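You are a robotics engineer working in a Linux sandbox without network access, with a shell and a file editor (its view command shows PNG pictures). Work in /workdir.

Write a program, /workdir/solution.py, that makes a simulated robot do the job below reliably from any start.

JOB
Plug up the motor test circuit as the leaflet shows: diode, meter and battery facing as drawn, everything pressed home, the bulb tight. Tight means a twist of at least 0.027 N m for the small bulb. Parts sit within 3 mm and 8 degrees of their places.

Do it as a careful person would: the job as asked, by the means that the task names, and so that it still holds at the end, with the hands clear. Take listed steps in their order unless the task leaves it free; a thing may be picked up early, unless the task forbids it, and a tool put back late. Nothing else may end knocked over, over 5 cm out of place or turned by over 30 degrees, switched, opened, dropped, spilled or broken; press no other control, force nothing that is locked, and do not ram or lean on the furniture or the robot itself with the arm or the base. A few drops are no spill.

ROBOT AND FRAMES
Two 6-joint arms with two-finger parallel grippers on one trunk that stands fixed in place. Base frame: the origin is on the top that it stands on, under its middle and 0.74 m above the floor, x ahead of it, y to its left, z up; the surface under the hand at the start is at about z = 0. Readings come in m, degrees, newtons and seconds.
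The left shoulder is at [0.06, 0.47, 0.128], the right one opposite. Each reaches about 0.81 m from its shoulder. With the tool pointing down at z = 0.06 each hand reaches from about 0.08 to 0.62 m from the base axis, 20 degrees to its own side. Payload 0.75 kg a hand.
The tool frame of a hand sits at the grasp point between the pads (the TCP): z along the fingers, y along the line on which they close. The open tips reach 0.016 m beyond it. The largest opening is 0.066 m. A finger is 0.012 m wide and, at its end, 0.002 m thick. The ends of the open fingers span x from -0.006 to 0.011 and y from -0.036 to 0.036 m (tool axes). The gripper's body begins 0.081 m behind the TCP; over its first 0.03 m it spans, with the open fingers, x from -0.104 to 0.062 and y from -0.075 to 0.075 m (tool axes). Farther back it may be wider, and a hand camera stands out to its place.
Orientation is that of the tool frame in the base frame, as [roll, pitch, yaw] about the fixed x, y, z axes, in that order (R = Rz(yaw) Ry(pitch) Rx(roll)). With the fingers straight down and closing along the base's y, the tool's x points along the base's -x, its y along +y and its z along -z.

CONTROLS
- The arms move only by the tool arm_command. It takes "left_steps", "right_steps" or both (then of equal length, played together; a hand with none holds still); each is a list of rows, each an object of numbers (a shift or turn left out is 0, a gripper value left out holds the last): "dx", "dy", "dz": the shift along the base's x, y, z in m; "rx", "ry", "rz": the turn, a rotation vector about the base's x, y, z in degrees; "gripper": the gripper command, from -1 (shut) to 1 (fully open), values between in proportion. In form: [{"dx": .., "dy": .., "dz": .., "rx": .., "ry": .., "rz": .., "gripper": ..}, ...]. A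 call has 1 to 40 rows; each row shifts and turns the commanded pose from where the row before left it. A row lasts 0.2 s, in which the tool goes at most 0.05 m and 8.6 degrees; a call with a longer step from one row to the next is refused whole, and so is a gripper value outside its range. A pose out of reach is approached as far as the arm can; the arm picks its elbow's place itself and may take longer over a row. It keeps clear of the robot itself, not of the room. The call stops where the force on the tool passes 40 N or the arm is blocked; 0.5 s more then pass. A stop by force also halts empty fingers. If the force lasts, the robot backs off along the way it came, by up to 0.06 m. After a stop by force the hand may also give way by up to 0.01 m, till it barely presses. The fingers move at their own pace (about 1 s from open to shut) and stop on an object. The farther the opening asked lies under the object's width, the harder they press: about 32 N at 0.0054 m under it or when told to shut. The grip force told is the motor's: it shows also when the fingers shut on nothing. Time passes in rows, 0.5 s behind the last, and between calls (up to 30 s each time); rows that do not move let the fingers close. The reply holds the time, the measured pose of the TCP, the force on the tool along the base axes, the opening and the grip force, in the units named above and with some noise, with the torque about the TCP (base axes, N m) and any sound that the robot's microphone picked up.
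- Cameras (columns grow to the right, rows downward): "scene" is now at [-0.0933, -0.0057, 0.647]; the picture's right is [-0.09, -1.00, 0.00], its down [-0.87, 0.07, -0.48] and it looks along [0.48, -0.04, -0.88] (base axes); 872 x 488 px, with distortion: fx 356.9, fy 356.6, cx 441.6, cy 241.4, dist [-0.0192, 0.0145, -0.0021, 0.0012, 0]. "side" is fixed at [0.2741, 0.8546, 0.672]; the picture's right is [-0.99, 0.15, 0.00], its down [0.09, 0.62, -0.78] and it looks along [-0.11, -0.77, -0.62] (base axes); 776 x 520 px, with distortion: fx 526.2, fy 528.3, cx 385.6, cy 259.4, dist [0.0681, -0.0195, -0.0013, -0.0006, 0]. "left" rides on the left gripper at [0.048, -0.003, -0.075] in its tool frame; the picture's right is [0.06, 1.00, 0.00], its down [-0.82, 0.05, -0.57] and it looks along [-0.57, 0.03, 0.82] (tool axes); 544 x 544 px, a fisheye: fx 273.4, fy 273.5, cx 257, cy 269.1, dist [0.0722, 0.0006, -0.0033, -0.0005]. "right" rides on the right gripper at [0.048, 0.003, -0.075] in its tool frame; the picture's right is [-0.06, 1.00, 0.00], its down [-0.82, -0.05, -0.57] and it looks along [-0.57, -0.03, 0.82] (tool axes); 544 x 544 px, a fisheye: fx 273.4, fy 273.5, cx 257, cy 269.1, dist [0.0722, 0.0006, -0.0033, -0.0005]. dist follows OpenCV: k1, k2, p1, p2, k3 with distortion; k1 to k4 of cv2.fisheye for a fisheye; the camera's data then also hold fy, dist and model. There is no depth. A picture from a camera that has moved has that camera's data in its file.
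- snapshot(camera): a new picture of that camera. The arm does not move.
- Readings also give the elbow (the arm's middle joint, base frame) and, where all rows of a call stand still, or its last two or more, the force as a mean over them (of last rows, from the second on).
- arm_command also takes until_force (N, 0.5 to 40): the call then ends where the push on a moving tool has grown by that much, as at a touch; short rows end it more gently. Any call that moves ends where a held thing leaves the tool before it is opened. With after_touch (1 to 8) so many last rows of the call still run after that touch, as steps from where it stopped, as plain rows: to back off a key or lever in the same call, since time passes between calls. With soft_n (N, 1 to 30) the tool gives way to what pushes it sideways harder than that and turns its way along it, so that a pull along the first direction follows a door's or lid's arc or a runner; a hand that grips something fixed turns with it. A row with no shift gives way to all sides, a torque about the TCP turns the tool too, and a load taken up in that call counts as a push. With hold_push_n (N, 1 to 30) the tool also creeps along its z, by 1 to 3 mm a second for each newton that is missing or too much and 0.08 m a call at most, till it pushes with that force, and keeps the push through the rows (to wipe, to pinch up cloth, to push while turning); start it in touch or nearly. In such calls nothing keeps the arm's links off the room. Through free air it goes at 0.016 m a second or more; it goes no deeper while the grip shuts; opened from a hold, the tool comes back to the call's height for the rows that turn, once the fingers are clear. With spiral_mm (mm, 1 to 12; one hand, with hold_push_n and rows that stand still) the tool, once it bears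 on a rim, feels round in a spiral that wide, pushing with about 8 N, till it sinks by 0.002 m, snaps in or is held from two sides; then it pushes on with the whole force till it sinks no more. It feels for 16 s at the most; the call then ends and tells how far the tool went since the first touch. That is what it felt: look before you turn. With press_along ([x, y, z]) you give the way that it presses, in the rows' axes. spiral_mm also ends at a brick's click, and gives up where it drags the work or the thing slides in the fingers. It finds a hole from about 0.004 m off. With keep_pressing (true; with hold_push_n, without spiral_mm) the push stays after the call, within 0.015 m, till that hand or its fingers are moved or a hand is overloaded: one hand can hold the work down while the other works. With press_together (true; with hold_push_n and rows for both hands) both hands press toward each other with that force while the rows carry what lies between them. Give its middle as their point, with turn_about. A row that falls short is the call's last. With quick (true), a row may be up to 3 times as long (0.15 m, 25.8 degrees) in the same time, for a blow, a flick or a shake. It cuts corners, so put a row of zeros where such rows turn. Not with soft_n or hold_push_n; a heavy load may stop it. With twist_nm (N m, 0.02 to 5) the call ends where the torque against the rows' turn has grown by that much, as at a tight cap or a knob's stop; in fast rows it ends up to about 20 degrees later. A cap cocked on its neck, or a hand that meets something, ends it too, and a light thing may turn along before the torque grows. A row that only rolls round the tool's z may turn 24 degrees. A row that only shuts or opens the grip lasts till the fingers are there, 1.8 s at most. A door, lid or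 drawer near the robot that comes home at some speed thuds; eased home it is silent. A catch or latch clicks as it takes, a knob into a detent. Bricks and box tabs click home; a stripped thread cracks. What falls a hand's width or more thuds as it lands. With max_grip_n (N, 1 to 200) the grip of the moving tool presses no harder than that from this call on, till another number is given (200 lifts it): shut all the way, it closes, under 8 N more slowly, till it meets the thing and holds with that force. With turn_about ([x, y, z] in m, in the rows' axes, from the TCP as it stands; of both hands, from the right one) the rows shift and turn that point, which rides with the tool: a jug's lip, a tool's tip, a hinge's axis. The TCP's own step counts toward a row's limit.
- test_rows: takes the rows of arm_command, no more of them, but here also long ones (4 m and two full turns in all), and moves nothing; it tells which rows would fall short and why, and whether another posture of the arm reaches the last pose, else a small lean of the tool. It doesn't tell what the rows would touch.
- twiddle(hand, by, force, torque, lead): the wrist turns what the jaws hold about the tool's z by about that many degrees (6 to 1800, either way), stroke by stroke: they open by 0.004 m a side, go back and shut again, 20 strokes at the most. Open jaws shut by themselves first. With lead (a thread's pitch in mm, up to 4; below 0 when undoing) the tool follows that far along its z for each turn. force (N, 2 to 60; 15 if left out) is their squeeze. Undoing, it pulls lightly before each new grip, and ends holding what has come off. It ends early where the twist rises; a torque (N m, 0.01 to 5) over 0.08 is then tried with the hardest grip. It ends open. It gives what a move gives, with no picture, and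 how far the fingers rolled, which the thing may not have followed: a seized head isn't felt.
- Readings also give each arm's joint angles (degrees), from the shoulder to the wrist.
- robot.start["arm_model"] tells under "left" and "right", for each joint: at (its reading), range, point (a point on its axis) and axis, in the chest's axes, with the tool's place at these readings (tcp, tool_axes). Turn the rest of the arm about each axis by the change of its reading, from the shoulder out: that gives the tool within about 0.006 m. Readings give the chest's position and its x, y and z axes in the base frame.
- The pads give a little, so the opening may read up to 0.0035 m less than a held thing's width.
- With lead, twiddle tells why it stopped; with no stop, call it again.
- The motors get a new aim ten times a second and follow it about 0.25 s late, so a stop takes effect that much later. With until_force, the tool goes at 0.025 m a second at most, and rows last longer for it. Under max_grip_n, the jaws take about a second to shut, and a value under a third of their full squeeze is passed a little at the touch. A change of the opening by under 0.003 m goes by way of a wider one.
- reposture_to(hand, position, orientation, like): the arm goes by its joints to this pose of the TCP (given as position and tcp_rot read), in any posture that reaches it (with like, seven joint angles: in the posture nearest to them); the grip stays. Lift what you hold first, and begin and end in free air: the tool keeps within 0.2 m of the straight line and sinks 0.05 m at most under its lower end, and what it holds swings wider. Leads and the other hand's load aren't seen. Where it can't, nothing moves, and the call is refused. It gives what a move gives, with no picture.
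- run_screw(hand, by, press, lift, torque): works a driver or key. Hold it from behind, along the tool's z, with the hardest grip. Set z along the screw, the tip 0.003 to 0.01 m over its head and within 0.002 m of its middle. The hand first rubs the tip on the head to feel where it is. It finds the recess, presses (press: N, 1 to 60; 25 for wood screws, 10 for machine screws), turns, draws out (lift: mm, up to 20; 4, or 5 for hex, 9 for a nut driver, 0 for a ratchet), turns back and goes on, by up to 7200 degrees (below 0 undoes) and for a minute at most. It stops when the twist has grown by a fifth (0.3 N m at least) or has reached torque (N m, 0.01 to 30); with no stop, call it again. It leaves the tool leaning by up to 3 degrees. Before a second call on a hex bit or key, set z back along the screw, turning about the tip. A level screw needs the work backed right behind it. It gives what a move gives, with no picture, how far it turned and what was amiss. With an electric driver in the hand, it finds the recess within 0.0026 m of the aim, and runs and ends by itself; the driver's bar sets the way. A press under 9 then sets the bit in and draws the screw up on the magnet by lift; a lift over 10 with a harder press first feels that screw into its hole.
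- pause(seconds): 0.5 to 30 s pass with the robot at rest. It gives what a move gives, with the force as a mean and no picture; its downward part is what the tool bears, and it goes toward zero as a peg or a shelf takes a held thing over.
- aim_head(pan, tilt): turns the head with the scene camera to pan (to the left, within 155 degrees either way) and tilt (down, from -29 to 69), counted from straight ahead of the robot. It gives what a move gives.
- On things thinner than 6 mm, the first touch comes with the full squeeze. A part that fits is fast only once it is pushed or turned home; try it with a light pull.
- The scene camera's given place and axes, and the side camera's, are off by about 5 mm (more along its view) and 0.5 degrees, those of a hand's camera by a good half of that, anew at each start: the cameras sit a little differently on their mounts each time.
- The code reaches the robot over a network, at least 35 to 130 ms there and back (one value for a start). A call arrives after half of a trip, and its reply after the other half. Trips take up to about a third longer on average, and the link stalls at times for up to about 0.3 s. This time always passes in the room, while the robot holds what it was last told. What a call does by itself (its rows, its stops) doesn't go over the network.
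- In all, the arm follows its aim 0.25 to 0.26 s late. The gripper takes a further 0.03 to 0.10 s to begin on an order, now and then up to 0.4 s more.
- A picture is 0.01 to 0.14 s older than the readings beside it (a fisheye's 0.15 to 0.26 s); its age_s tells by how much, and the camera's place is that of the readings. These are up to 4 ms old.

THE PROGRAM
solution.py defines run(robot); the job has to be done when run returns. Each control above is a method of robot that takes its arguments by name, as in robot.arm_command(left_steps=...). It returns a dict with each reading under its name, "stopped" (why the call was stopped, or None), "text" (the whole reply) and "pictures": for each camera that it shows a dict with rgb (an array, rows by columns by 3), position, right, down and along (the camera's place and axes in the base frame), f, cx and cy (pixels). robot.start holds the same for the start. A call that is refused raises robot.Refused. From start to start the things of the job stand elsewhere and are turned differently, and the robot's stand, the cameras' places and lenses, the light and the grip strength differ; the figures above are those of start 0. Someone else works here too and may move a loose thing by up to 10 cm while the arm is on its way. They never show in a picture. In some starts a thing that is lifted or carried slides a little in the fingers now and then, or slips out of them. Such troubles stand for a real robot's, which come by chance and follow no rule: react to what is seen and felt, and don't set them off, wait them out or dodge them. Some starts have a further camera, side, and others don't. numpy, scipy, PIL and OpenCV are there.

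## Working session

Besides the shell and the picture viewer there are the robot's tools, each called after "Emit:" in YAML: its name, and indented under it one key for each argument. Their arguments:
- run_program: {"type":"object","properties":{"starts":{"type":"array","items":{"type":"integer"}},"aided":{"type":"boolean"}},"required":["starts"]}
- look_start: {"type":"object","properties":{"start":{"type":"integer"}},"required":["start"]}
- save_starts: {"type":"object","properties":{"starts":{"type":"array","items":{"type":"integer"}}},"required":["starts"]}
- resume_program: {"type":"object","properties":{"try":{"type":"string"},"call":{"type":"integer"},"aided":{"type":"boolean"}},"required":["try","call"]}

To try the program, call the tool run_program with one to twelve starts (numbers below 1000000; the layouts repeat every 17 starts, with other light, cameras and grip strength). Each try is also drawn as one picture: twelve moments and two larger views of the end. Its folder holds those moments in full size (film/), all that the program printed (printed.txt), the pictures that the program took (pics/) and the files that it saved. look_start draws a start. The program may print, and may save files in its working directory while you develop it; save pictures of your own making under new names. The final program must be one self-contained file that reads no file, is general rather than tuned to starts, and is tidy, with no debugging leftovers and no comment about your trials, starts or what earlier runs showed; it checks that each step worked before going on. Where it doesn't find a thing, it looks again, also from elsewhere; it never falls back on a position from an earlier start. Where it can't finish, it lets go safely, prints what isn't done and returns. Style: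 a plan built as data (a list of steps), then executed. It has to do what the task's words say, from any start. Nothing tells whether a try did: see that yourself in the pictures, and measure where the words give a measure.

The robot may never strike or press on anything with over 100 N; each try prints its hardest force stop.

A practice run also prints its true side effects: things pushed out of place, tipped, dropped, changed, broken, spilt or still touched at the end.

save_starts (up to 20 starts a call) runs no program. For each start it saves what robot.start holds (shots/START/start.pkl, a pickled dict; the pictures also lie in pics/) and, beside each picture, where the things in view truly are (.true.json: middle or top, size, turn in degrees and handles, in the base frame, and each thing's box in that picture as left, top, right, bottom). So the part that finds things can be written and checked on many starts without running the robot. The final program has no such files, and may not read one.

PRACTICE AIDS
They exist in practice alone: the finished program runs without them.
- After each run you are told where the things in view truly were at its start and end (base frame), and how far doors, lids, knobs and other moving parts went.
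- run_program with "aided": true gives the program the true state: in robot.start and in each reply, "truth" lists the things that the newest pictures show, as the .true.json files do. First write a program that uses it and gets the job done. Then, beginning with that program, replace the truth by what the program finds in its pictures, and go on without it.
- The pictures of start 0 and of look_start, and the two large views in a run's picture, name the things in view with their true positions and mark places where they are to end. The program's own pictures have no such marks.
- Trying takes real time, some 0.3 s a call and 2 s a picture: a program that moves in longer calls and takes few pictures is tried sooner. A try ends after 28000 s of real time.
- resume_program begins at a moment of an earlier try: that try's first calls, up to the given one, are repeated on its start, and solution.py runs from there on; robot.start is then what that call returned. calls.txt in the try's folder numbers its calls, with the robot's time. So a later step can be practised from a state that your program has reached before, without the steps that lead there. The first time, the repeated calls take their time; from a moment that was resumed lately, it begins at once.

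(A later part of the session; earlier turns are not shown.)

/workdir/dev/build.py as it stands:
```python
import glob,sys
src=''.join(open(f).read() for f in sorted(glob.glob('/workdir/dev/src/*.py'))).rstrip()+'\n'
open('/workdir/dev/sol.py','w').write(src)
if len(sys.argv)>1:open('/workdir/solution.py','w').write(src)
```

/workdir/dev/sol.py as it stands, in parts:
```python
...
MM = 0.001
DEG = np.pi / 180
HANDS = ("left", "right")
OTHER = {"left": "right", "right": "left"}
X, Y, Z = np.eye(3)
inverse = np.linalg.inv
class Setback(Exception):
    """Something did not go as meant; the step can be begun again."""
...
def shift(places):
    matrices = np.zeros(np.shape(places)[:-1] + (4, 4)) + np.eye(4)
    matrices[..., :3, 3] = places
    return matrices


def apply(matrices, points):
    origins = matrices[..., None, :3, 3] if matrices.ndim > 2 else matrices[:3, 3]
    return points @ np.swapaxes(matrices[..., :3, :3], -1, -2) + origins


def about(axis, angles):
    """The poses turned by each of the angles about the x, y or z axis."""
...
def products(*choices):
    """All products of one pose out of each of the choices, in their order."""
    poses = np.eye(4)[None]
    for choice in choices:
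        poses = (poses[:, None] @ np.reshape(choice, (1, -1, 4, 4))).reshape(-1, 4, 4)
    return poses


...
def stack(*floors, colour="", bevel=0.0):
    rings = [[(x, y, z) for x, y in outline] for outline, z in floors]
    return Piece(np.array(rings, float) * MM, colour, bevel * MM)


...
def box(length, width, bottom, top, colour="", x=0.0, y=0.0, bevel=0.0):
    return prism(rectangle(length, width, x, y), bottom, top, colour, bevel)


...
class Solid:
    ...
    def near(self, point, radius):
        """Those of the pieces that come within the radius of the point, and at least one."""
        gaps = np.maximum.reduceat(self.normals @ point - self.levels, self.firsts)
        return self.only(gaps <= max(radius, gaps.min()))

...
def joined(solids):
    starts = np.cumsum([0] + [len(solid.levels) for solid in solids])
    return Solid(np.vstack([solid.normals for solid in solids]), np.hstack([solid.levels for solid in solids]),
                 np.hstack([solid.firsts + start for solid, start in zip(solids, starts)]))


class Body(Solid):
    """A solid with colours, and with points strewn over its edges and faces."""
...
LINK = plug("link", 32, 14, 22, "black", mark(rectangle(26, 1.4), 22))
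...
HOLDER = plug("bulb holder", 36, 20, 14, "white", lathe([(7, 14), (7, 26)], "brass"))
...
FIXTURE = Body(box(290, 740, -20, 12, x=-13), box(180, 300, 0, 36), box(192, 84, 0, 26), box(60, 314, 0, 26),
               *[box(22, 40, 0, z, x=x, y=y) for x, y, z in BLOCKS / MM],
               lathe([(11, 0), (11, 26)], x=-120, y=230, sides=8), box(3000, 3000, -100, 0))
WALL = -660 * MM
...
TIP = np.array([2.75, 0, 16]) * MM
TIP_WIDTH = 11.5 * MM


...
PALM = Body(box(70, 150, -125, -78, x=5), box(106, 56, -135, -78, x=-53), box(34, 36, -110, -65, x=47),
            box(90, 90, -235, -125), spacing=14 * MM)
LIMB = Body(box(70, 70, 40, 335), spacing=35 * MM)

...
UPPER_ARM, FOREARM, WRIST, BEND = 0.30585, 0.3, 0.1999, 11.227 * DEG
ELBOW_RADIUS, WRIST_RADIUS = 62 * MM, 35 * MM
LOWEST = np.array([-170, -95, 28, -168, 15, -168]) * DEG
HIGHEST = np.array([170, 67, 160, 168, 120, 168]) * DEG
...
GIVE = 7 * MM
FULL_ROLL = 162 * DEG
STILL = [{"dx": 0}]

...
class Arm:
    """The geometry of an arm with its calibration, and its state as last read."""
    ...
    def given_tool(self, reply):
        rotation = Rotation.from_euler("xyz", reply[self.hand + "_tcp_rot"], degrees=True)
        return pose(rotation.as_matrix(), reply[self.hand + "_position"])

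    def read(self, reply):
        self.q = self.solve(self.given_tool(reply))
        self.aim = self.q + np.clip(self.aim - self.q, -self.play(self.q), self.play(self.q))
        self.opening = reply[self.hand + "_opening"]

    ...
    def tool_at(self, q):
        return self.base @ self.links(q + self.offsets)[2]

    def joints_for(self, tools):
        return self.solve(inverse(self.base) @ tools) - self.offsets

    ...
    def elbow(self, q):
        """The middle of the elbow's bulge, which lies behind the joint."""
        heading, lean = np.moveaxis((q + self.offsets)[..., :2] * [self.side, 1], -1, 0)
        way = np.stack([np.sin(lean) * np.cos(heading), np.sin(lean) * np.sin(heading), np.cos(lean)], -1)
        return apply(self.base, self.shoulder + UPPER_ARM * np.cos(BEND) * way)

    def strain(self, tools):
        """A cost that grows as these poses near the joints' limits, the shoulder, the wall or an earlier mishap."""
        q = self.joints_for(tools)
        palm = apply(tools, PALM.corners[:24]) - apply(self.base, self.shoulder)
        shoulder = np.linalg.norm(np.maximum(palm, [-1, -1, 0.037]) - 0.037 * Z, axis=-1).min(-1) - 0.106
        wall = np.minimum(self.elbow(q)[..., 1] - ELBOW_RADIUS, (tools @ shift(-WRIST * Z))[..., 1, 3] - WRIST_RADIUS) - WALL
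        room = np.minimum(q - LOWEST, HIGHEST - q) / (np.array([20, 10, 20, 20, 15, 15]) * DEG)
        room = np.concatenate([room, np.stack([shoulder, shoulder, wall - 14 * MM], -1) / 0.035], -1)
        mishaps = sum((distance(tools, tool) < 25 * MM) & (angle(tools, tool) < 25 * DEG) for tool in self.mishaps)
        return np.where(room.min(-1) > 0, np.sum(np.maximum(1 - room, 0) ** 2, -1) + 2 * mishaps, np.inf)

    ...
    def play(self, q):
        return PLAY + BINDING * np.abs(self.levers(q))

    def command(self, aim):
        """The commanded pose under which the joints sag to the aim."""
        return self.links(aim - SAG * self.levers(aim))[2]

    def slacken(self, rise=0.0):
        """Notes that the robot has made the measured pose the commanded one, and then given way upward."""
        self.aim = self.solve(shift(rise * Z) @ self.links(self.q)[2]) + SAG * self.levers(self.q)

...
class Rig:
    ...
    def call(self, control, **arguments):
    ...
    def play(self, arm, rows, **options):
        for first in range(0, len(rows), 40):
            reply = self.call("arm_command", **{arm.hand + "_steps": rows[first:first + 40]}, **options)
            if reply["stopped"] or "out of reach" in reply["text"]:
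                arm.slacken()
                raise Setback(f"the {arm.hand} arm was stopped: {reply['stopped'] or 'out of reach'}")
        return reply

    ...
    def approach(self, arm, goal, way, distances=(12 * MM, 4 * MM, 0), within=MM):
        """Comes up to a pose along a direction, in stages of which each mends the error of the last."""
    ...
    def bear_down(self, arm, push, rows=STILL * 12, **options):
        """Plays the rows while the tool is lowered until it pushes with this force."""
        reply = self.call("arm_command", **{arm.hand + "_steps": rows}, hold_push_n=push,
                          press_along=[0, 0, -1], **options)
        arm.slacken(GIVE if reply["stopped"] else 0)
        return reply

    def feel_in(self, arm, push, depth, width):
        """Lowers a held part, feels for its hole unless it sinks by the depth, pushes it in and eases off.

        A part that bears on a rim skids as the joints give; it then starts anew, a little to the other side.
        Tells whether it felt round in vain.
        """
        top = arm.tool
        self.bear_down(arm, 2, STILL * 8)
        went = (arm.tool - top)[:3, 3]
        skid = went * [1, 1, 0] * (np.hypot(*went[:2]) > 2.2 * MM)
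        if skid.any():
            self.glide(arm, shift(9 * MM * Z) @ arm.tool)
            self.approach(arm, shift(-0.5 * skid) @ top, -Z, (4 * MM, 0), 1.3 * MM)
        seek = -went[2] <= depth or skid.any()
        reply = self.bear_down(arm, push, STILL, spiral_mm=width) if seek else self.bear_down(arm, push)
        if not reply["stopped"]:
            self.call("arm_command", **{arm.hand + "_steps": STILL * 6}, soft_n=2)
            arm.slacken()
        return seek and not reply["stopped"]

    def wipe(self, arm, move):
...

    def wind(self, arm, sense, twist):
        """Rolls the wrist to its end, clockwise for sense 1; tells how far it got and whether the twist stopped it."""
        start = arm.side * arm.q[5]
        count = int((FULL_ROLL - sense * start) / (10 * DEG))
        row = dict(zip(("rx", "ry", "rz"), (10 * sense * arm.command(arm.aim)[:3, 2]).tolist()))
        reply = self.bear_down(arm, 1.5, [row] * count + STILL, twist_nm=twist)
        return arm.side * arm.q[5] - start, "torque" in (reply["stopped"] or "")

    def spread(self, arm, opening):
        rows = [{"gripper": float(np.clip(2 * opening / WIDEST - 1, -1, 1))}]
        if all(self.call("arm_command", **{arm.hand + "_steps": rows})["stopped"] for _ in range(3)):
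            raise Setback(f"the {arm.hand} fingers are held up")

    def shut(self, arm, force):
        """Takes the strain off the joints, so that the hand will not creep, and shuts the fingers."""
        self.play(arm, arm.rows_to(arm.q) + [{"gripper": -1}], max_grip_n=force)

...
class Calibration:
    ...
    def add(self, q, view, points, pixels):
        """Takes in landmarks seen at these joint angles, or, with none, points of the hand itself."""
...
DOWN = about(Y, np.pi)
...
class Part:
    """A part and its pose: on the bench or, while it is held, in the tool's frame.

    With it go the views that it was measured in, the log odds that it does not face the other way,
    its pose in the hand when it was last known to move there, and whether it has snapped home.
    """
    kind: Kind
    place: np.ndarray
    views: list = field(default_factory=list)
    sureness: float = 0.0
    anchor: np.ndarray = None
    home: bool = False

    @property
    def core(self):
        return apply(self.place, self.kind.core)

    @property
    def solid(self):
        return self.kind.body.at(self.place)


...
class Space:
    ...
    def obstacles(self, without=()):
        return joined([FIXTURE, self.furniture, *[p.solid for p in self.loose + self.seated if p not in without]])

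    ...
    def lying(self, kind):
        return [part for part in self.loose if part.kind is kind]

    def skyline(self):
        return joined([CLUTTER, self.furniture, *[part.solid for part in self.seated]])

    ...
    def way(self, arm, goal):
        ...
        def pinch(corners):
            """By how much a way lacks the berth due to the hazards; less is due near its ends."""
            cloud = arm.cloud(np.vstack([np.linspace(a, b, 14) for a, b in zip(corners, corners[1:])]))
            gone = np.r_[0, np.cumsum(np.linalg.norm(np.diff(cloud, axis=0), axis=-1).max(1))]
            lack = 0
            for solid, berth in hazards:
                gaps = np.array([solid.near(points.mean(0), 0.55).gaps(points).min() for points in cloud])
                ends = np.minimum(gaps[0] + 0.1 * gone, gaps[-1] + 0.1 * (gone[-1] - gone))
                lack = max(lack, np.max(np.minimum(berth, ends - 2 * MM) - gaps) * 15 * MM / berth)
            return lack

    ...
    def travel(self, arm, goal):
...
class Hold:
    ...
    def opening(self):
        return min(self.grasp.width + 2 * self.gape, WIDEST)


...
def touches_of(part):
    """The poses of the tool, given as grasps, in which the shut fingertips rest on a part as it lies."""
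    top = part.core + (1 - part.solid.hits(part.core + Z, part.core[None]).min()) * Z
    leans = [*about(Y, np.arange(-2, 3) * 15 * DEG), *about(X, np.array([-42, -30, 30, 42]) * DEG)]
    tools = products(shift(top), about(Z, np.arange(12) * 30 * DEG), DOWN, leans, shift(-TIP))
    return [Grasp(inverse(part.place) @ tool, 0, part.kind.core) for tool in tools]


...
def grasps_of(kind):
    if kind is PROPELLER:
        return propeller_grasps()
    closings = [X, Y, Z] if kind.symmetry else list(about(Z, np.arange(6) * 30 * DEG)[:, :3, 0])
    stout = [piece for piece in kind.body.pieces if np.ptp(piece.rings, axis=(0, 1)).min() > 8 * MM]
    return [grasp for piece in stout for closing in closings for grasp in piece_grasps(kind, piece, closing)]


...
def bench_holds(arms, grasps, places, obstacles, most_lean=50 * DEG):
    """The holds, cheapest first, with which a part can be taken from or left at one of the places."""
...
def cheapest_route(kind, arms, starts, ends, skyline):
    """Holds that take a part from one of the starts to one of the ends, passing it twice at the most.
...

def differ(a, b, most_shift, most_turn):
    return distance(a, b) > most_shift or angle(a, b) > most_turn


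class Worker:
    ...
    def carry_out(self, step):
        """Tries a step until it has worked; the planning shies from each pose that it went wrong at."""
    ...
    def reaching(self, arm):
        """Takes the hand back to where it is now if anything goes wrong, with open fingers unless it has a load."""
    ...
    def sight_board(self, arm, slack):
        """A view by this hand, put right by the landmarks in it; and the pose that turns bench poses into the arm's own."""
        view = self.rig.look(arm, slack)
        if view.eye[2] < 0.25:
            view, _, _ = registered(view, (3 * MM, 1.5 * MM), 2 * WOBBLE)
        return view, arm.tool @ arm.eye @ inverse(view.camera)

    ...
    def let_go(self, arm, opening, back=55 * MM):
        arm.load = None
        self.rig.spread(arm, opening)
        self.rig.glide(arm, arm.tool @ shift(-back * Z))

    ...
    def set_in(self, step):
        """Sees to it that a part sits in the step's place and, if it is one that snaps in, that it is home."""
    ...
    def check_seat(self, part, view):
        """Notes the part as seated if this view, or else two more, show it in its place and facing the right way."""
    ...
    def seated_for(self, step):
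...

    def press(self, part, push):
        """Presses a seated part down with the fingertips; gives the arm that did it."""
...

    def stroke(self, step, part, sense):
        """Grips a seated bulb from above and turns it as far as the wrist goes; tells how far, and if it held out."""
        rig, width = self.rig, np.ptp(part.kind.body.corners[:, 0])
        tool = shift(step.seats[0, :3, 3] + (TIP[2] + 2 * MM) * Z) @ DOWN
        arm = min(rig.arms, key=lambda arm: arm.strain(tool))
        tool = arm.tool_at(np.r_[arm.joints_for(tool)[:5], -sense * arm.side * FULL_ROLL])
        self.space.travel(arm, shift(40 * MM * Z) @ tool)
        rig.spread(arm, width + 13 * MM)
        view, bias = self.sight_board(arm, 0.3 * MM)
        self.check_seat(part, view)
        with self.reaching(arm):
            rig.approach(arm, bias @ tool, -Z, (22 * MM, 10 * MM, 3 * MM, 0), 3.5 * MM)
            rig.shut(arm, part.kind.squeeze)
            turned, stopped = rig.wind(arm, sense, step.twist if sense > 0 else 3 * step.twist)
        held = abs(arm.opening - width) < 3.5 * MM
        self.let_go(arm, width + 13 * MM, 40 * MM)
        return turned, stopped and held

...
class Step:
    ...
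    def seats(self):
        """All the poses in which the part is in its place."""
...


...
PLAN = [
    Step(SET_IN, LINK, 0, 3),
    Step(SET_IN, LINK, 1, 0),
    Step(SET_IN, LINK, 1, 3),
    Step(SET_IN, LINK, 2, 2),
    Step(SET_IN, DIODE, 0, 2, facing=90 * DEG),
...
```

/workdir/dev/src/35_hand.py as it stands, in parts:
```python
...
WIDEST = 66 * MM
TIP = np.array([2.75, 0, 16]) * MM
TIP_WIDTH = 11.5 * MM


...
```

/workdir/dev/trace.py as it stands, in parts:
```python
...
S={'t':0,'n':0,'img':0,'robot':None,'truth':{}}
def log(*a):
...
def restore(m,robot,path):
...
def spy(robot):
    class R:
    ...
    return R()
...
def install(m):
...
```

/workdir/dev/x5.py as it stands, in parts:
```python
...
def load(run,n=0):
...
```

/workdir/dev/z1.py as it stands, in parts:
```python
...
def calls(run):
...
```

```bash
cd /workdir/dev; cat > e40.py <<'E'
def sub(f,a,b):
    p='src/'+f;s=open(p).read();assert s.count(a)==1,(f,a[:60],s.count(a));open(p,'w').write(s.replace(a,b))
sub('10_head.py','OTHER = {"left": "right", "right": "left"}\n','')
sub('35_hand.py','TIP_WIDTH = 11.5 * MM\n','')
sub('35_hand.py','''LIMB = Body(''','''# The least and greatest corners of boxes that hold the hand at any opening.
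HULL = np.array([(piece.rings.min((0, 1)), piece.rings.max((0, 1))) for piece in (
    *PALM.pieces, box(46, 118, -81, -42, x=11), box(24, 94, -42, -12, x=5), box(14, 76, -12, 16, x=3))])
LIMB = Body(''')
sub('50_arm.py','''    def strain(self, tools):
        """A cost that grows as these poses near the joints' limits, the shoulder, the wall or an earlier mishap."""
        q = self.joints_for(tools)
        palm = apply(tools, PALM.corners[:24]) - apply(self.base, self.shoulder)
        shoulder = np.linalg.norm(np.maximum(palm, [-1, -1, 0.037]) - 0.037 * Z, axis=-1).min(-1) - 0.106
        wall = np.minimum(self.elbow(q)[..., 1] - ELBOW_RADIUS, (tools @ shift(-WRIST * Z))[..., 1, 3] - WRIST_RADIUS) - WALL
        room = np.minimum(q - LOWEST, HIGHEST - q) / (np.array([20, 10, 20, 20, 15, 15]) * DEG)
        room = np.concatenate([room, np.stack([shoulder, shoulder, wall - 14 * MM], -1) / 0.035], -1)
''','''    def clearance(self, tools):
        """The room to spare in these poses between the hand and the arm's foot, or the forearm and the camera's pole."""
        axis = apply(self.base, self.shoulder + np.linspace(-0.11, 0.04, 4)[:, None] * Z)
        axis = ((axis - tools[..., None, :3, 3]) @ tools[..., :3, :3])[..., None, :]
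        foot = np.linalg.norm(axis - np.clip(axis, HULL[:, 0], HULL[:, 1]), axis=-1).min((-1, -2))
        start = self.shoulder[:2]
        reach = (inverse(self.base) @ tools @ shift(-WRIST * Z))[..., :2, 3] - start
        share = np.clip(-(reach @ start) / np.sum(reach * reach, -1), 0, 1)
        return np.minimum(foot - FOOT_RADIUS, np.linalg.norm(start + share[..., None] * reach, axis=-1) - POLE_RADIUS)

    def strain(self, tools):
        """A cost that grows as these poses near the joints' limits, the robot itself, the wall or an earlier mishap."""
        q, own = self.joints_for(tools), self.clearance(tools)
        wall = np.minimum(self.elbow(q)[..., 1] - ELBOW_RADIUS, (tools @ shift(-WRIST * Z))[..., 1, 3] - WRIST_RADIUS) - WALL
        room = np.minimum(q - LOWEST, HIGHEST - q) / (np.array([20, 10, 20, 20, 15, 15]) * DEG)
        room = np.concatenate([room, np.stack([own / 0.025, own / 0.025, (wall - 14 * MM) / 0.035], -1)], -1)
''')
sub('50_arm.py','''ELBOW_RADIUS, WRIST_RADIUS = 62 * MM, 35 * MM
''','''ELBOW_RADIUS, WRIST_RADIUS, FOOT_RADIUS, POLE_RADIUS = 62 * MM, 35 * MM, 110 * MM, 45 * MM
''')
sub('50_arm.py','''        self.bear_down(arm, 2, STILL * 8)
        went''','''        light = self.bear_down(arm, 2, STILL * 8)[arm.hand + "_force"][2]
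        went''')
sub('50_arm.py','''        if not reply["stopped"]:
            self.call("arm_command", **{arm.hand + "_steps": STILL * 6}, soft_n=2)
            arm.slacken()
        return seek and not reply["stopped"]
''','''        in_vain = seek and not reply["stopped"]
        for _ in range(0 if reply["stopped"] else 4):
            if reply[arm.hand + "_force"][2] > light + 8:
                reply = self.play(arm, [{"dz": 2.5 * MM}] + STILL * 2)
        return in_vain
''')
sub('50_arm.py','''    def wind(self, arm, sense, twist):
        """Rolls the wrist to its end, clockwise for sense 1; tells how far it got and whether the twist stopped it."""
        start = arm.side * arm.q[5]
        count = int((FULL_ROLL - sense * start) / (10 * DEG))
        row = dict(zip(("rx", "ry", "rz"), (10 * sense * arm.command(arm.aim)[:3, 2]).tolist()))
        reply = self.bear_down(arm, 1.5, [row] * count + STILL, twist_nm=twist)
        return arm.side * arm.q[5] - start, "torque" in (reply["stopped"] or "")
''','''    def wind(self, arm, by, **options):
        """Rolls the wrist clockwise by this angle; tells how far it got and whether the twist stopped it."""
        start = arm.side * arm.q[5]
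        row = dict(zip(("rx", "ry", "rz"), (10 * np.sign(by) * arm.command(arm.aim)[:3, 2]).tolist()))
        reply = self.bear_down(arm, 1.5, [row] * round(abs(by) / (10 * DEG)) + STILL, **options)
        return arm.side * arm.q[5] - start, "torque" in (reply["stopped"] or "")
''')
sub('50_arm.py','FULL_ROLL = 162 * DEG\n','')
sub('60_space.py','''    its pose in the hand when it was last known to move there, and whether it has snapped home.
''','''    its pose in the hand when it was last known to move there, whether it has snapped home
    and how far it has been screwed in.
''')
sub('60_space.py','''    home: bool = False
''','''    home: bool = False
    wound: float = 0.0
''')
sub('60_space.py','''            cloud = arm.cloud(np.vstack([np.linspace(a, b, 14) for a, b in zip(corners, corners[1:])]))
            gone = np.r_[0, np.cumsum(np.linalg.norm(np.diff(cloud, axis=0), axis=-1).max(1))]
            lack = 0
            for solid, berth in hazards:
                gaps = np.array([solid.near(points.mean(0), 0.55).gaps(points).min() for points in cloud])
                ends''','''            path = np.vstack([np.linspace(a, b, 14) for a, b in zip(corners, corners[1:])])
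            cloud = arm.cloud(path)
            gone = np.r_[0, np.cumsum(np.linalg.norm(np.diff(cloud, axis=0), axis=-1).max(1))]
            rooms = [(np.array([solid.near(points.mean(0), 0.55).gaps(points).min() for points in cloud]), berth)
                     for solid, berth in hazards]
            lack = 0
            for gaps, berth in [*rooms, (arm.clearance(arm.tool_at(path)) + 12 * MM, 15 * MM)]:
                ends''')
sub('70_grasp.py','''    leans = [*about(Y, np.arange(-2, 3) * 15 * DEG), *about(X, np.array([-42, -30, 30, 42]) * DEG)]
    tools = products(shift(top), about(Z, np.arange(12) * 30 * DEG), DOWN, leans, shift(-TIP))
''','''    tools = products(shift(top), about(Z, np.arange(24) * 15 * DEG), DOWN, about(Y, np.arange(-4, 5) * 12 * DEG), shift(-TIP))
''')
s=open('src/80_job.py').read();i=s.index('    def stroke(self')
s=s[:i]+'''    def stroke(self, step, bulb, by, **options):
        """Grips a seated bulb from above and turns it clockwise by the angle; tells whether the twist stopped it."""
        rig, width = self.rig, np.ptp(bulb.kind.body.corners[:, 0])
        tool = shift(step.seats[0, :3, 3] + (TIP[2] + 2 * MM) * Z) @ DOWN
        arm = min(rig.arms, key=lambda arm: arm.strain(tool))
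        tool = arm.tool_at(np.r_[arm.joints_for(tool)[:5], -arm.side * by / 2])
        self.space.travel(arm, shift(40 * MM * Z) @ tool)
        rig.spread(arm, width + 13 * MM)
        view, bias = self.sight_board(arm, 0.3 * MM)
        if bulb.wound < FULL_STROKE / 2 or self.setbacks:
            self.check_seat(bulb, view)
        with self.reaching(arm):
            rig.approach(arm, bias @ tool, -Z, (22 * MM, 10 * MM, 3 * MM, 0), 3.5 * MM)
            rig.shut(arm, bulb.kind.squeeze)
            if abs(arm.opening - width) > 3.5 * MM:
                raise Setback("the fingers missed it")
            turned, stopped = rig.wind(arm, by, **options)
            bulb.wound += turned
            if abs(arm.opening - width) > 3.5 * MM:
                raise Setback("the fingers slipped off it")
        self.let_go(arm, width + 13 * MM, 40 * MM)
        return stopped

    def screw_tight(self, step):
        """Turns the bulb until the twist stops it at the end of its thread, or twice running; undoes an early jam.

        The robot eases the twist off at such a stop, so a last short stroke goes on until the fingers slip.
        """
        if self.setbacks:
            self.press(next(part for part in self.space.seated if part.kind is HOLDER), 22)
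        if not self.seated_for(step):
            self.set_in(next(earlier for earlier in PLAN if earlier.kind is step.kind))
        bulb, last_stop = self.seated_for(step), -np.inf
        for _ in range(10):
            by = np.clip(THREAD + SHORT_STROKE - bulb.wound, SHORT_STROKE, FULL_STROKE)
            if self.stroke(step, bulb, by, twist_nm=step.twist):
                if bulb.wound > 0.9 * THREAD or bulb.wound < last_stop + SHORT_STROKE:
                    break
                last_stop = bulb.wound
        else:
            raise Setback("it does not get tight")
        if bulb.wound < 0.8 * THREAD and self.setbacks < 2:
            self.stroke(step, bulb, -FULL_STROKE)
            raise Setback("it jammed before it was in")
        self.stroke(step, bulb, 40 * DEG)
'''
s=s.replace('''def differ(''','''THREAD, FULL_STROKE, SHORT_STROKE = 900 * DEG, 320 * DEG, 60 * DEG


def differ(''',1)
open('src/80_job.py','w').write(s)
E
cp sol.py sol_old.py; python3 e40.py; python3 build.py; grep -n "FULL_ROLL\|OTHER\|TIP_WIDTH" src/*; cat > z8.py <<'E'
from z1 import *
import sol_old
for run,ts in (('020_start3',[1213.9]),('029_start69',[240.0,417.1,482.3,496.5,499.8,535.2,560.7])):
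    rig,sp,d=load(run);arm=rig.arms[0];C=calls(run)
    for t in ts:
        c,k,r=min(C,key=lambda x:abs(x[2]['time']-t));arm.read(r);print(run,t,'%.0f'%(1000*arm.clearance(arm.tool)))
# lowest clearance that was reached in trouble-free runs
low=[]
for run in sorted(glob.glob('/workdir/runs/02[589]_*')):
    n=run.split('/')[-1]
    try:rig,sp,d=load(n);C=calls(n)
    except Exception:continue
    for arm in rig.arms:
        T=arm.base@np.array([arm.given_tool(r) for c,k,r in C]);g=arm.clearance(T);low.append((round(g.min()*1000),n[-7:],arm.hand[0],C[g.argmin()][2]['time']))
print(sorted(low)[:24])
E
python3 z8.py; python3 x5.py
```

```text
src/55_calib.py:102:        corner = TIP + TIP_WIDTH / 2 * X + side * arm.opening / 2 * Y
020_start3 1213.9 -6
029_start69 240.0 -32
029_start69 417.1 -9
029_start69 482.3 -9
029_start69 496.5 -8
029_start69 499.8 -16
029_start69 535.2 -1
029_start69 560.7 -2
[(-31, 'start69', 'l', 241.8), (-30, 'start35', 'l', 247.6), (-14, 'start49', 'l', 33.8), (-13, 'start66', 'l', 34.4), (-11, 'start75', 'l', 107.9), (-9, 'start47', 'r', 119.8), (-9, 'start64', 'r', 119.4), (-6, 'start58', 'l', 740.7), (-5, 'start41', 'l', 613.6), (-3, 'start44', 'l', 643.2), (0, 'start36', 'l', 470.4), (0, 'start70', 'l', 499.4), (1, 'start65', 'r', 175.0), (1, 'start67', 'l', 480.6), (2, 'start35', 'r', 523.3), (2, 'start59', 'l', 364.6), (2, 'start64', 'l', 403.1), (3, 'start43', 'l', 1104.1), (4, 'start47', 'l', 420.9), (4, 'start69', 'r', 68.2), (5, 'start50', 'l', 538.5), (6, 'start44', 'r', 575.5), (6, 'start60', 'l', 1076.4), (6, 'start61', 'r', 69.5)]
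[-272.8  472.5  127.5]
link 0.105  inf/inf  inf/inf  inf/inf  inf/inf  inf/inf  inf/inf  inf/inf  inf/inf  inf/inf  inf/inf  inf/inf  inf/inf
link 0.115  inf/inf  inf/inf  inf/inf  inf/inf  inf/inf  inf/inf  inf/inf  inf/inf  inf/inf  inf/inf  inf/inf  inf/inf
link 0.125  inf/2.1  inf/2.1  4.8/2.1  3.5/2.1  inf/2.1  inf/2.1  inf/2.1  inf/2.1  4.8/2.1  3.5/2.1  inf/2.1  inf/2.1
link 0.135  3.7/1.3  5.1/1.3  3.7/1.3  2.3/1.3  inf/1.3  4.7/1.3  3.7/1.3  5.1/1.3  3.7/1.3  2.3/1.3  inf/1.3  4.7/1.3
link 0.15  2.3/0.6  2.4/0.6  2.0/0.6  1.4/0.6  3.0/0.6  3.7/0.6  2.3/0.6  2.4/0.6  2.0/0.6  1.4/0.6  3.0/0.6  3.7/0.6
bulb 0.105  inf/inf  inf/inf  inf/inf  inf/inf  inf/inf  inf/inf  inf/inf  inf/inf  inf/inf  inf/inf  inf/inf  inf/inf
bulb 0.115  inf/inf  inf/inf  inf/inf  inf/inf  inf/inf  inf/inf  inf/inf  inf/inf  inf/inf  6.1/inf  inf/inf  inf/inf
bulb 0.125  inf/1.9  inf/1.9  inf/1.9  inf/1.9  inf/1.9  inf/1.9  inf/1.9  inf/1.9  6.0/1.9  4.5/1.9  inf/1.9  inf/1.9
bulb 0.135  inf/1.2  inf/1.2  6.0/1.2  4.2/1.2  inf/1.2  inf/1.2  inf/1.2  6.2/1.2  5.1/1.2  3.2/1.2  6.5/1.2  inf/1.2
bulb 0.15  7.0/0.6  5.6/0.6  4.1/0.6  2.8/0.6  4.8/0.6  inf/0.6  6.4/0.6  3.8/0.6  3.4/0.6  2.6/0.6  4.1/0.6  inf/0.6
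```

```bash
cd /workdir/dev; python3 - <<'E'
def sub(f,a,b):
    p='src/'+f;s=open(p).read();assert s.count(a)==1,(f,a[:60],s.count(a));open(p,'w').write(s.replace(a,b))
sub('35_hand.py','TIP = np.array([2.75, 0, 16]) * MM\n','TIP = np.array([2.75, 0, 16]) * MM\nTIP_WIDTH = 11.5 * MM\n')
sub('35_hand.py','box(24, 94, -42, -12, x=5), box(14, 76, -12, 16, x=3))])','box(20, 90, -42, -12, x=5), box(6, 70, -12, 14, x=3))])')
sub('35_hand.py','boxes that hold the hand at any opening','boxes that stand for the hand at any opening')
E
python3 build.py; cat > z9.py <<'E'
from z1 import *
import sol_old
new=Arm.strain;old=sol_old.Arm.strain
seen=set();t0=time.time()
for run in sorted(glob.glob('/workdir/runs/02[589]_*'))[::-1]:
    n=run.split('/')[-1];L=int(n.split('start')[1])%17
    if L in seen:continue
    try:rig,sp,d=load(n)
    except Exception:continue
    seen.add(L);out=[]
    for p in sp.loose:
        r=min(np.linalg.norm((p.core-apply(a.base,a.shoulder))[:2]) for a in rig.arms)
        if r>.21 and p.core[0]>-.17:continue
        res=[]
        for f in(old,new):
            Arm.strain=f
            step=next(s for s in PLAN if s.kind is p.kind)
            ob=joined([FIXTURE,sp.furniture])
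            st=bench_holds(rig.arms,grasps_of(p.kind),[p.place],sp.obstacles([p]));en=bench_holds(rig.arms,grasps_of(p.kind),step.seats[:2],ob)
            c,route=cheapest_route(p.kind,rig.arms,st,en,sp.skyline());res.append('%d:%.1f'%(len(st),c))
        out.append('%s r%.0f %s>%s'%(p.kind.name,r*1000,*res))
    print(L,n,' | '.join(out),flush=True)
E
timeout 560 python3 z9.py
```

```text
10 029_start78 propeller r179 22:1.0>18:0.9 | link r228 318:0.1>318:0.1
9 029_start77 fuse r200 83:3.5>83:3.3 | bulb r159 59:3.4>47:3.4 | link r317 96:2.9>89:2.9 | knob r138 20:3.4>13:4.0
8 029_start76 motor r242 97:3.1>93:3.1 | propeller r185 22:0.6>22:0.5 | link r287 64:4.0>61:4.0
7 029_start75 meter r147 20:2.1>17:2.5 | resistor r248 156:2.7>153:2.7 | link r163 30:0.8>30:0.7 | knob r207 307:1.7>301:1.7
6 029_start74 meter r159 95:1.4>75:1.5 | speed control r333 288:2.9>277:2.9 | link r172 39:4.3>35:4.3 | link r239 343:1.5>319:1.5 | knob r287 464:1.5>457:1.5
5 029_start73 fuse r204 149:2.8>148:2.8
4 029_start72 meter r235 279:0.1>279:0.1 | motor r228 494:0.4>494:0.4 | propeller r181 20:0.8>18:0.8 | bulb r282 418:0.7>402:0.7
3 029_start71 resistor r241 105:2.8>105:2.8 | fuse r201 180:3.1>180:3.1 | bulb r184 237:1.1>191:1.0 | knob r205 53:5.2>44:5.2
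2 029_start70 battery r280 200:3.2>200:3.2 | motor r247 116:3.2>115:3.2 | propeller r184 22:0.7>22:0.6 | link r169 27:5.1>26:5.0 | link r146 11:5.2>7:5.7
1 029_start69 propeller r173 16:0.9>14:0.8 | bulb holder r194 35:3.2>35:3.2 | link r152 15:inf>12:inf | link r157 36:1.4>30:1.4
0 029_start68 meter r168 82:6.0>76:6.0 | resistor r216 97:3.5>87:3.5 | fuse r218 222:3.0>222:3.0 | link r178 40:4.2>37:4.2 | link r178 30:3.1>27:3.1 | knob r334 569:1.1>557:1.1
14 029_start65 motor r361 230:2.9>217:2.9 | diode r135 15:5.6>13:5.5 | knob r182 243:2.2>173:2.1
16 028_start67 battery r192 141:1.5>132:1.5 | motor r183 149:3.8>144:3.8 | diode r166 8:7.0>5:6.8 | link r287 264:4.1>260:4.1 | link r154 0:inf>0:inf
15 028_start66 battery r375 181:4.0>166:4.0 | propeller r205 32:0.8>32:0.8 | fuse r273 79:2.5>62:2.5 | diode r215 96:2.8>93:2.8 | bulb holder r184 74:4.1>65:4.1 | link r188 228:0.4>228:0.4
13 028_start64 resistor r130 6:6.3>3:6.6 | bulb holder r270 140:3.1>140:3.1 | link r138 0:inf>0:inf
12 028_start63 fuse r272 156:2.5>156:2.5 | link r320 336:0.1>301:0.1 | link r180 42:6.6>14:6.5
11 028_start62 speed control r257 347:0.2>341:0.2 | resistor r170 93:3.6>79:3.5 | battery r351 355:0.5>346:0.5 | fuse r187 31:3.9>29:3.9 | link r321 17:3.5>17:3.5 | knob r161 67:10.6>58:10.5
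```

```bash
cd /workdir/dev; cat full.py; grep -l "restore" *.py; ls ../runs/029_start69/c; cat src/75_scout.py
```

```text
import sys,importlib.util,traceback,time
def _load(name,path):
    sp=importlib.util.spec_from_file_location(name,path);m=importlib.util.module_from_spec(sp);sys.modules[name]=m;sp.loader.exec_module(m);return m
tr=_load('trace_dev','/workdir/dev/trace.py');sol=_load('sol','/workdir/dev/sol.py');tr.install(sol);log=tr.log
from sol import *
def run(robot):
    try:sol.run(tr.spy(robot))
    except Exception:log(traceback.format_exc());print(traceback.format_exc()[-500:])
    print('cpu %.0f wall %.0f'%(time.process_time(),time.time()-tr.T0))
t5.py
t6.py
trace.py
127.pkl
164.pkl
201.pkl
220.pkl
# ---------------------------------------------------------------- looking about

# For the left hand: the tool's place in mm, and its turns about x, y and z in degrees.
BOARD_VIEWS = [(20, 80, 160, 0, 0, 0), (-20, 70, 130, 0, 0, -80), (0, 50, 130, 0, 0, -150),
               (-30, 40, 150, -50, 0, -90), (-20, 110, 140, 10, -25, -30), (30, 110, 140, 0, 25, 0)]
TABLE_VIEWS = [(80, 250, 170, 0, 0, 0), (80, 400, 170, 0, 0, 0), (-80, 360, 170, 0, 0, 0),
               (-100, 180, 170, 0, 0, 0), (-150, 110, 170, 0, 15, -60)]
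HEAD_AIMS = [(0, 62), (20, 55), (-20, 55), (0, 45)]


def believable(fit, doubt=0):
    return fit.score > 30 + min(doubt, 0) and fit.merit > 225 + doubt


def tally_near(spots, point):
    return min(sum(np.linalg.norm(point - spot) < 15 * MM for spot in spots), 3)


def squared_up(kind, place):
    """The same pose, but for a round part with its x axis level, and for the propeller with its blades' top side up."""
    if kind is PROPELLER and place[2, 2] < 0:
        return place @ shift(7.5 * MM * Z) @ about(X, np.pi)
    return place if kind.symmetry else place @ about(Z, np.arctan2(-place[2, 0], place[2, 1]))


class Scout:
    """Calibrates the arms on the board, finds the loose parts and measures how they lie.

    Duds are the spots at which it made out no part; letdowns those at which a part was gone when the hand came.
    """

    def __init__(self, rig):
        self.rig, self.survey = rig, None
        self.duds, self.letdowns = [], []
        for arm in rig.arms:
            rig.follow(arm, [arm.joints_for(parking(arm))])
        benches = (find_board(self.head_view(*aim)) for aim in HEAD_AIMS)
        bench = next((bench for bench in benches if bench is not None), None)
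        if bench is None:
            raise Setback("the board is not to be seen")
        self.stand = inverse(bench)
        self.space = Space(rig, self.stand)
        calibrations = [Calibration(arm, self.stand) for arm in rig.arms]
        self.survey = Survey([view for c in calibrations for view in self.calibrate(c)] + [self.overview()])

    def head_view(self, pan, tilt):
        """A view from the head, with the camera's pose in the robot's base frame."""
        self.rig.call("aim_head", pan=pan, tilt=tilt)
        picture = self.rig.robot.snapshot(camera="scene")["pictures"]["scene"]
        return View(picture, given_camera(picture), [200] * 3, slack=8 * MM)

    def overview(self):
        view = self.head_view(*HEAD_AIMS[0])
        view.camera, view.blockers = self.stand @ view.camera, [arm.solid(arm.q) for arm in self.rig.arms]
        view.white = np.float32(np.median(board_white(view), 0))
        return view

    def tour(self, arm, stops, offset=0 * Z):
        """Gives a view from each of the stops that the arm can get to."""
        for x, y, z, roll, pitch, yaw in stops:
            tool = shift(np.array([x, -arm.side * y, z]) * MM + offset) @ about(X, -arm.side * roll * DEG) \
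                @ about(Y, pitch * DEG) @ about(Z, -arm.side * yaw * DEG) @ DOWN
            if np.isfinite(arm.strain(tool)):
                with suppress(Setback):
                    self.space.travel(arm, tool)
                    yield self.rig.look(arm, slack=2 * MM)

    def calibrate(self, calibration):
        """Calibrates an arm on the board's sockets; gives the views that it took of the board and the table."""
        arm, views = calibration.arm, []
        for view in self.tour(arm, BOARD_VIEWS):
            view, points, pixels = registered(roughly_registered(view), (8 * MM, 4 * MM, 1.5 * MM), 30 * WOBBLE)
            if len(points) >= 6:
                calibration.add(arm.q, view, points, pixels)
                views.append(view)
        if len(views) < 3:
            raise Setback(f"the {arm.hand} camera does not make out the board")
        arm.white = np.median(np.vstack([board_white(view) for view in views]), 0)
        for view in views:
            view.white = np.float32(arm.white)
        calibration.add(None, placed(views[0], arm.eye), *spot_fingertips(arm, views))
        for view in self.tour(arm, TABLE_VIEWS):
            view, points, pixels = registered(view, (5 * MM, 1.5 * MM), 6 * WOBBLE)
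            if len(points) >= 4:
                calibration.add(arm.q, view, points, pixels)
            views.append(view)
        self.space.park(arm)
        return views

    def look_round(self, offset):
        """Surveys the whole table anew, from stops that are shifted by the offset."""
        views = []
        for arm in self.rig.arms:
            self.rig.spread(arm, WIDEST)
            views += self.tour(arm, BOARD_VIEWS[:1] + TABLE_VIEWS, offset)
            self.space.park(arm)
        self.survey = Survey(views + [self.overview()])

    def close_views(self, point):
        """Two close views of a point, by the arm that is best placed for it."""
        (cost, tools), arm = min(((self.space.viewpoints(arm, point), arm) for arm in self.rig.arms), key=lambda o: o[0][0])
        if not np.isfinite(cost):
            raise Setback("no camera can be brought near")
        self.rig.spread(arm, WIDEST)
        views = []
        for tool in tools:
            self.space.travel(arm, tool)
            views.append(self.rig.look(arm))
        return views

    def inspect(self, kind, point, views, lenience=0):
        """Notes the part of this kind, or of its colour, that the views show near the point; on the board it shows less."""
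        for view in views:
            view.blockers.append(self.space.ground().beside(point))
        fits = [(search_lying(k, views, point, self.space.ground()), k) for k in KINDS if k.colour == kind.colour]
        fit, kind = max(fits, key=lambda found: found[0].score)
        part = Part(kind, squared_up(kind, fit.place), views)
        lenience += 50 * (FIXTURE.gaps(part.core * [1, 1, 0] + (BOARD_TOP - MM) * Z) < 0)
        if believable(fit, 15 * tally_near(self.letdowns, part.core) - lenience) and self.space.taken().gaps(part.core) > 0:
            self.space.loose.append(part)
        else:
            self.duds.append(point)

    def follow_leads(self, kind, count, survey, most, lenience=0):
        """Inspects the likeliest spots of a survey until so many loose parts of the kind are known."""
        leads = survey.leads(kind, self.space.taken()) if len(self.space.lying(kind)) < count else []
        leads.sort(key=lambda lead: 25 * tally_near(self.duds + self.letdowns, lead[0]) - lead[1])
        for point, _ in leads[:count + most]:
            if len(self.space.lying(kind)) < count and self.space.taken().gaps(point) > 4 * MM:
                try:
                    self.inspect(kind, point, self.close_views(point), lenience)
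                except Setback:
                    self.duds.append(point)

    def find(self, kind, count, last_seen):
        """Sees to it that so many loose parts of the kind are known: looks where one was last seen, then all round."""
        if len(self.space.lying(kind)) < count and last_seen is not None:
            point = last_seen * [1, 1, 0] + (max(floors_near(self.space.ground(), last_seen)) + 12 * MM) * Z
            with suppress(Setback):
                views = self.close_views(point)
                self.inspect(kind, point, views)
                self.follow_leads(kind, count, Survey(views), 0)
        for offset, lenience in (([0, 0, 0], 10), ([-0.04, 0.03, -0.02], 25), ([0.02, -0.05, 0.02], 40)):
            if len(self.space.lying(kind)) < count:
                self.look_round(np.array(offset))
                self.follow_leads(kind, count, self.survey, 3, lenience)
```

```bash
cd /workdir/dev; cat t6.py | head -20; sed -n 226,232p ../runs/029_start69/calls.txt; cat > t7.py <<'E'
import sys,importlib.util,traceback,time
def _load(name,path):
    sp=importlib.util.spec_from_file_location(name,path);m=importlib.util.module_from_spec(sp);sys.modules[name]=m;sp.loader.exec_module(m);return m
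tr=_load('trace_dev','/workdir/dev/trace.py');sol=_load('sol','/workdir/dev/sol.py');tr.install(sol);log=tr.log
from sol import *
def run(robot):
    try:
        w,i=tr.restore(sol,tr.spy(robot),'/workdir/runs/029_start69/c/220.pkl');tr.S['most']=6
        for p in w.space.lying(LINK):w.space.loose.remove(p)
        w.astray=LINK,np.array([-.118,.46,.01])
        w.carry_out(PLAN[i])
    except Exception:log(traceback.format_exc());print(traceback.format_exc()[-500:])
E
cp t7.py ../solution.py
```

```text
import sys,importlib.util,traceback,time
def _load(name,path):
    sp=importlib.util.spec_from_file_location(name,path);m=importlib.util.module_from_spec(sp);sys.modules[name]=m;sp.loader.exec_module(m);return m
tr=_load('trace_dev','/workdir/dev/trace.py');sol=_load('sol','/workdir/dev/sol.py');tr.install(sol);log=tr.log
from sol import *
def run(robot):
    w,_=tr.restore(sol,robot,'/workdir/runs/013_start1/c/161.pkl');rig=w.rig;arm=rig.arms[0]
    for a in rig.arms:a.read(robot.start);a.slacken()
    def truth():
        t=robot.snapshot(camera='scene')['truth'];return [(x['centre'],x['yaw'],x['tilt'],x['foot_top_z'][0]) for x in t if x['name'] in('small bulb','bulb holder')]
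    log(truth())
    def roll(to,**k):
        aim=arm.aim.copy();aim[5]=to*DEG;a=arm.command(arm.aim);d=aim[5]-arm.aim[5];n=int(abs(d)/(10*DEG))+1
        v=a[:3,2]*arm.side*d/n/DEG;arm.aim=aim
        return rig.call('arm_command',left_steps=[dict(rx=v[0],ry=v[1],rz=v[2])]*n+[{'dx':0}]*2,**k)
    axis=arm.tool[:3,3]
    def at(q6,z,c=axis):
        T=shift(c*[1,1,0]+z*Z)@DOWN;q=arm.joints_for(T);q[5]=q6*DEG;return arm.tool_at(q)
    for n,(force,twist) in enumerate(((12,.05),(12,.05),(12,.05),(12,.05),(12,.05),(12,.05),(20,.1),(32,.2),(200,.4))):
        if n:
226 394.6 s snapshot
227 399.0 s arm_command
228 399.0 s snapshot
229 404.1 s arm_command
230 406.1 s arm_command
231 406.1 s snapshot
232 410.5 s arm_command
```

Emit:
resume_program:
  try: "029_start69"
  call: 232
  aided: true

```text
start 69: the program ran to its end; ended at 502 s after 56 calls; force stops 0; side effects: none; picture: runs/032_start69/film.png
truly, at the start (base frame, m): link plug middle [0.14, 0.347, 0.007], turned 3.0 degrees; current meter middle [0.332, 0.339, 0.019], turned 132.0 degrees; bulb holder middle [0.224, 0.361, 0.01], turned 49.0 degrees; link plug middle [0.234, 0.144, 0.019], turned 59.0 degrees; fuse plug middle [0.208, 0.195, 0.022], turned -72.0 degrees; battery plug middle [0.407, 0.341, 0.022], turned -96.0 degrees; diode plug middle [0.39, -0.468, 0.018], turned 17.0 degrees; link plug middle [0.23, -0.448, 0.018], turned -14.0 degrees; resistor plug middle [0.213, -0.223, 0.022], turned -177.0 degrees; motor plug middle [0.275, -0.345, 0.028], turned -18.0 degrees; link plug middle [0.128, -0.183, 0.019], turned 51.0 degrees; speed control middle [0.458, -0.418, 0.02], turned -106.0 degrees; small bulb middle [0.401, 0.237, 0.026], turned 48.0 degrees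; control knob middle [0.148, 0.163, 0.02], turned 120.0 degrees; test propeller middle [0.174, -0.32, 0.027], turned -90.0 degrees; motor test board middle [0.29, -0.05, 0.024], turned -90.0 degrees
truly, at the end (base frame, m): link plug middle [0.171, 0.416, 0.007], turned 5.0 degrees; current meter middle [0.332, 0.339, 0.019], turned 132.0 degrees; bulb holder middle [0.162, 0.012, 0.022], turned 50.0 degrees; link plug middle [0.291, 0.058, 0.04], turned -90.0 degrees; fuse plug middle [0.208, 0.195, 0.022], turned -72.0 degrees; battery plug middle [0.406, 0.341, 0.021], turned -96.0 degrees; diode plug middle [0.39, -0.468, 0.018], turned 17.0 degrees; link plug middle [0.291, -0.158, 0.04], turned -90.0 degrees; resistor plug middle [0.213, -0.223, 0.022], turned -177.0 degrees; motor plug middle [0.275, -0.345, 0.028], turned -18.0 degrees; link plug middle [0.347, -0.159, 0.04], turned 90.0 degrees; speed control middle [0.458, -0.418, 0.02], turned -106.0 degrees; small bulb middle [0.401, 0.237, 0.026], turned 48.0 degrees; control knob middle [0.148, 0.163, 0.02], turned 120.0 degrees; test propeller middle [0.174, -0.32, 0.027], turned -90.0 degrees; blue club t-shirt middle [0.57, -0.462, 0.037], its own corners (two of the hem, then the upper outer ends) [[0.582, -0.53, 0.002], [0.552, -0.485, 0.002], [0.56, -0.352, 0.001], [0.633, -0.476, 0.005]], the middle of its top edge [0.577, -0.425, 0.056], 17% lying open
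link: the left arm was stopped: out of reach
link: the left arm was stopped: out of reach
link: the left arm was stopped: out of reach
link: there was no good way to its place from where it lay
link: the left arm was stopped: out of reach
link: the left arm was stopped: out of reach
ise Setback(f"the {arm.hand} arm was stopped: {reply['stopped'] or 'out of reach'}")
          ~~~~~~~^^^^^^^^^^^^^^^^^^^^^^^^^^^^^^^^^^^^^^^^^^^^^^^^^^^^^^^^^^^^^^^^^^^^^^^^^
  File "/workdir/dev/trace.py", line 131, in init
    if S['setbacks']>S.get('most',12) or S['t']>S.get('until',1900):S['most']=S['until']=1e9;raise RuntimeError('dev abort')
                                                                                             ^^^^^^^^^^^^^^^^^^^^^^^^^^^^^^^
RuntimeError: dev abort
```

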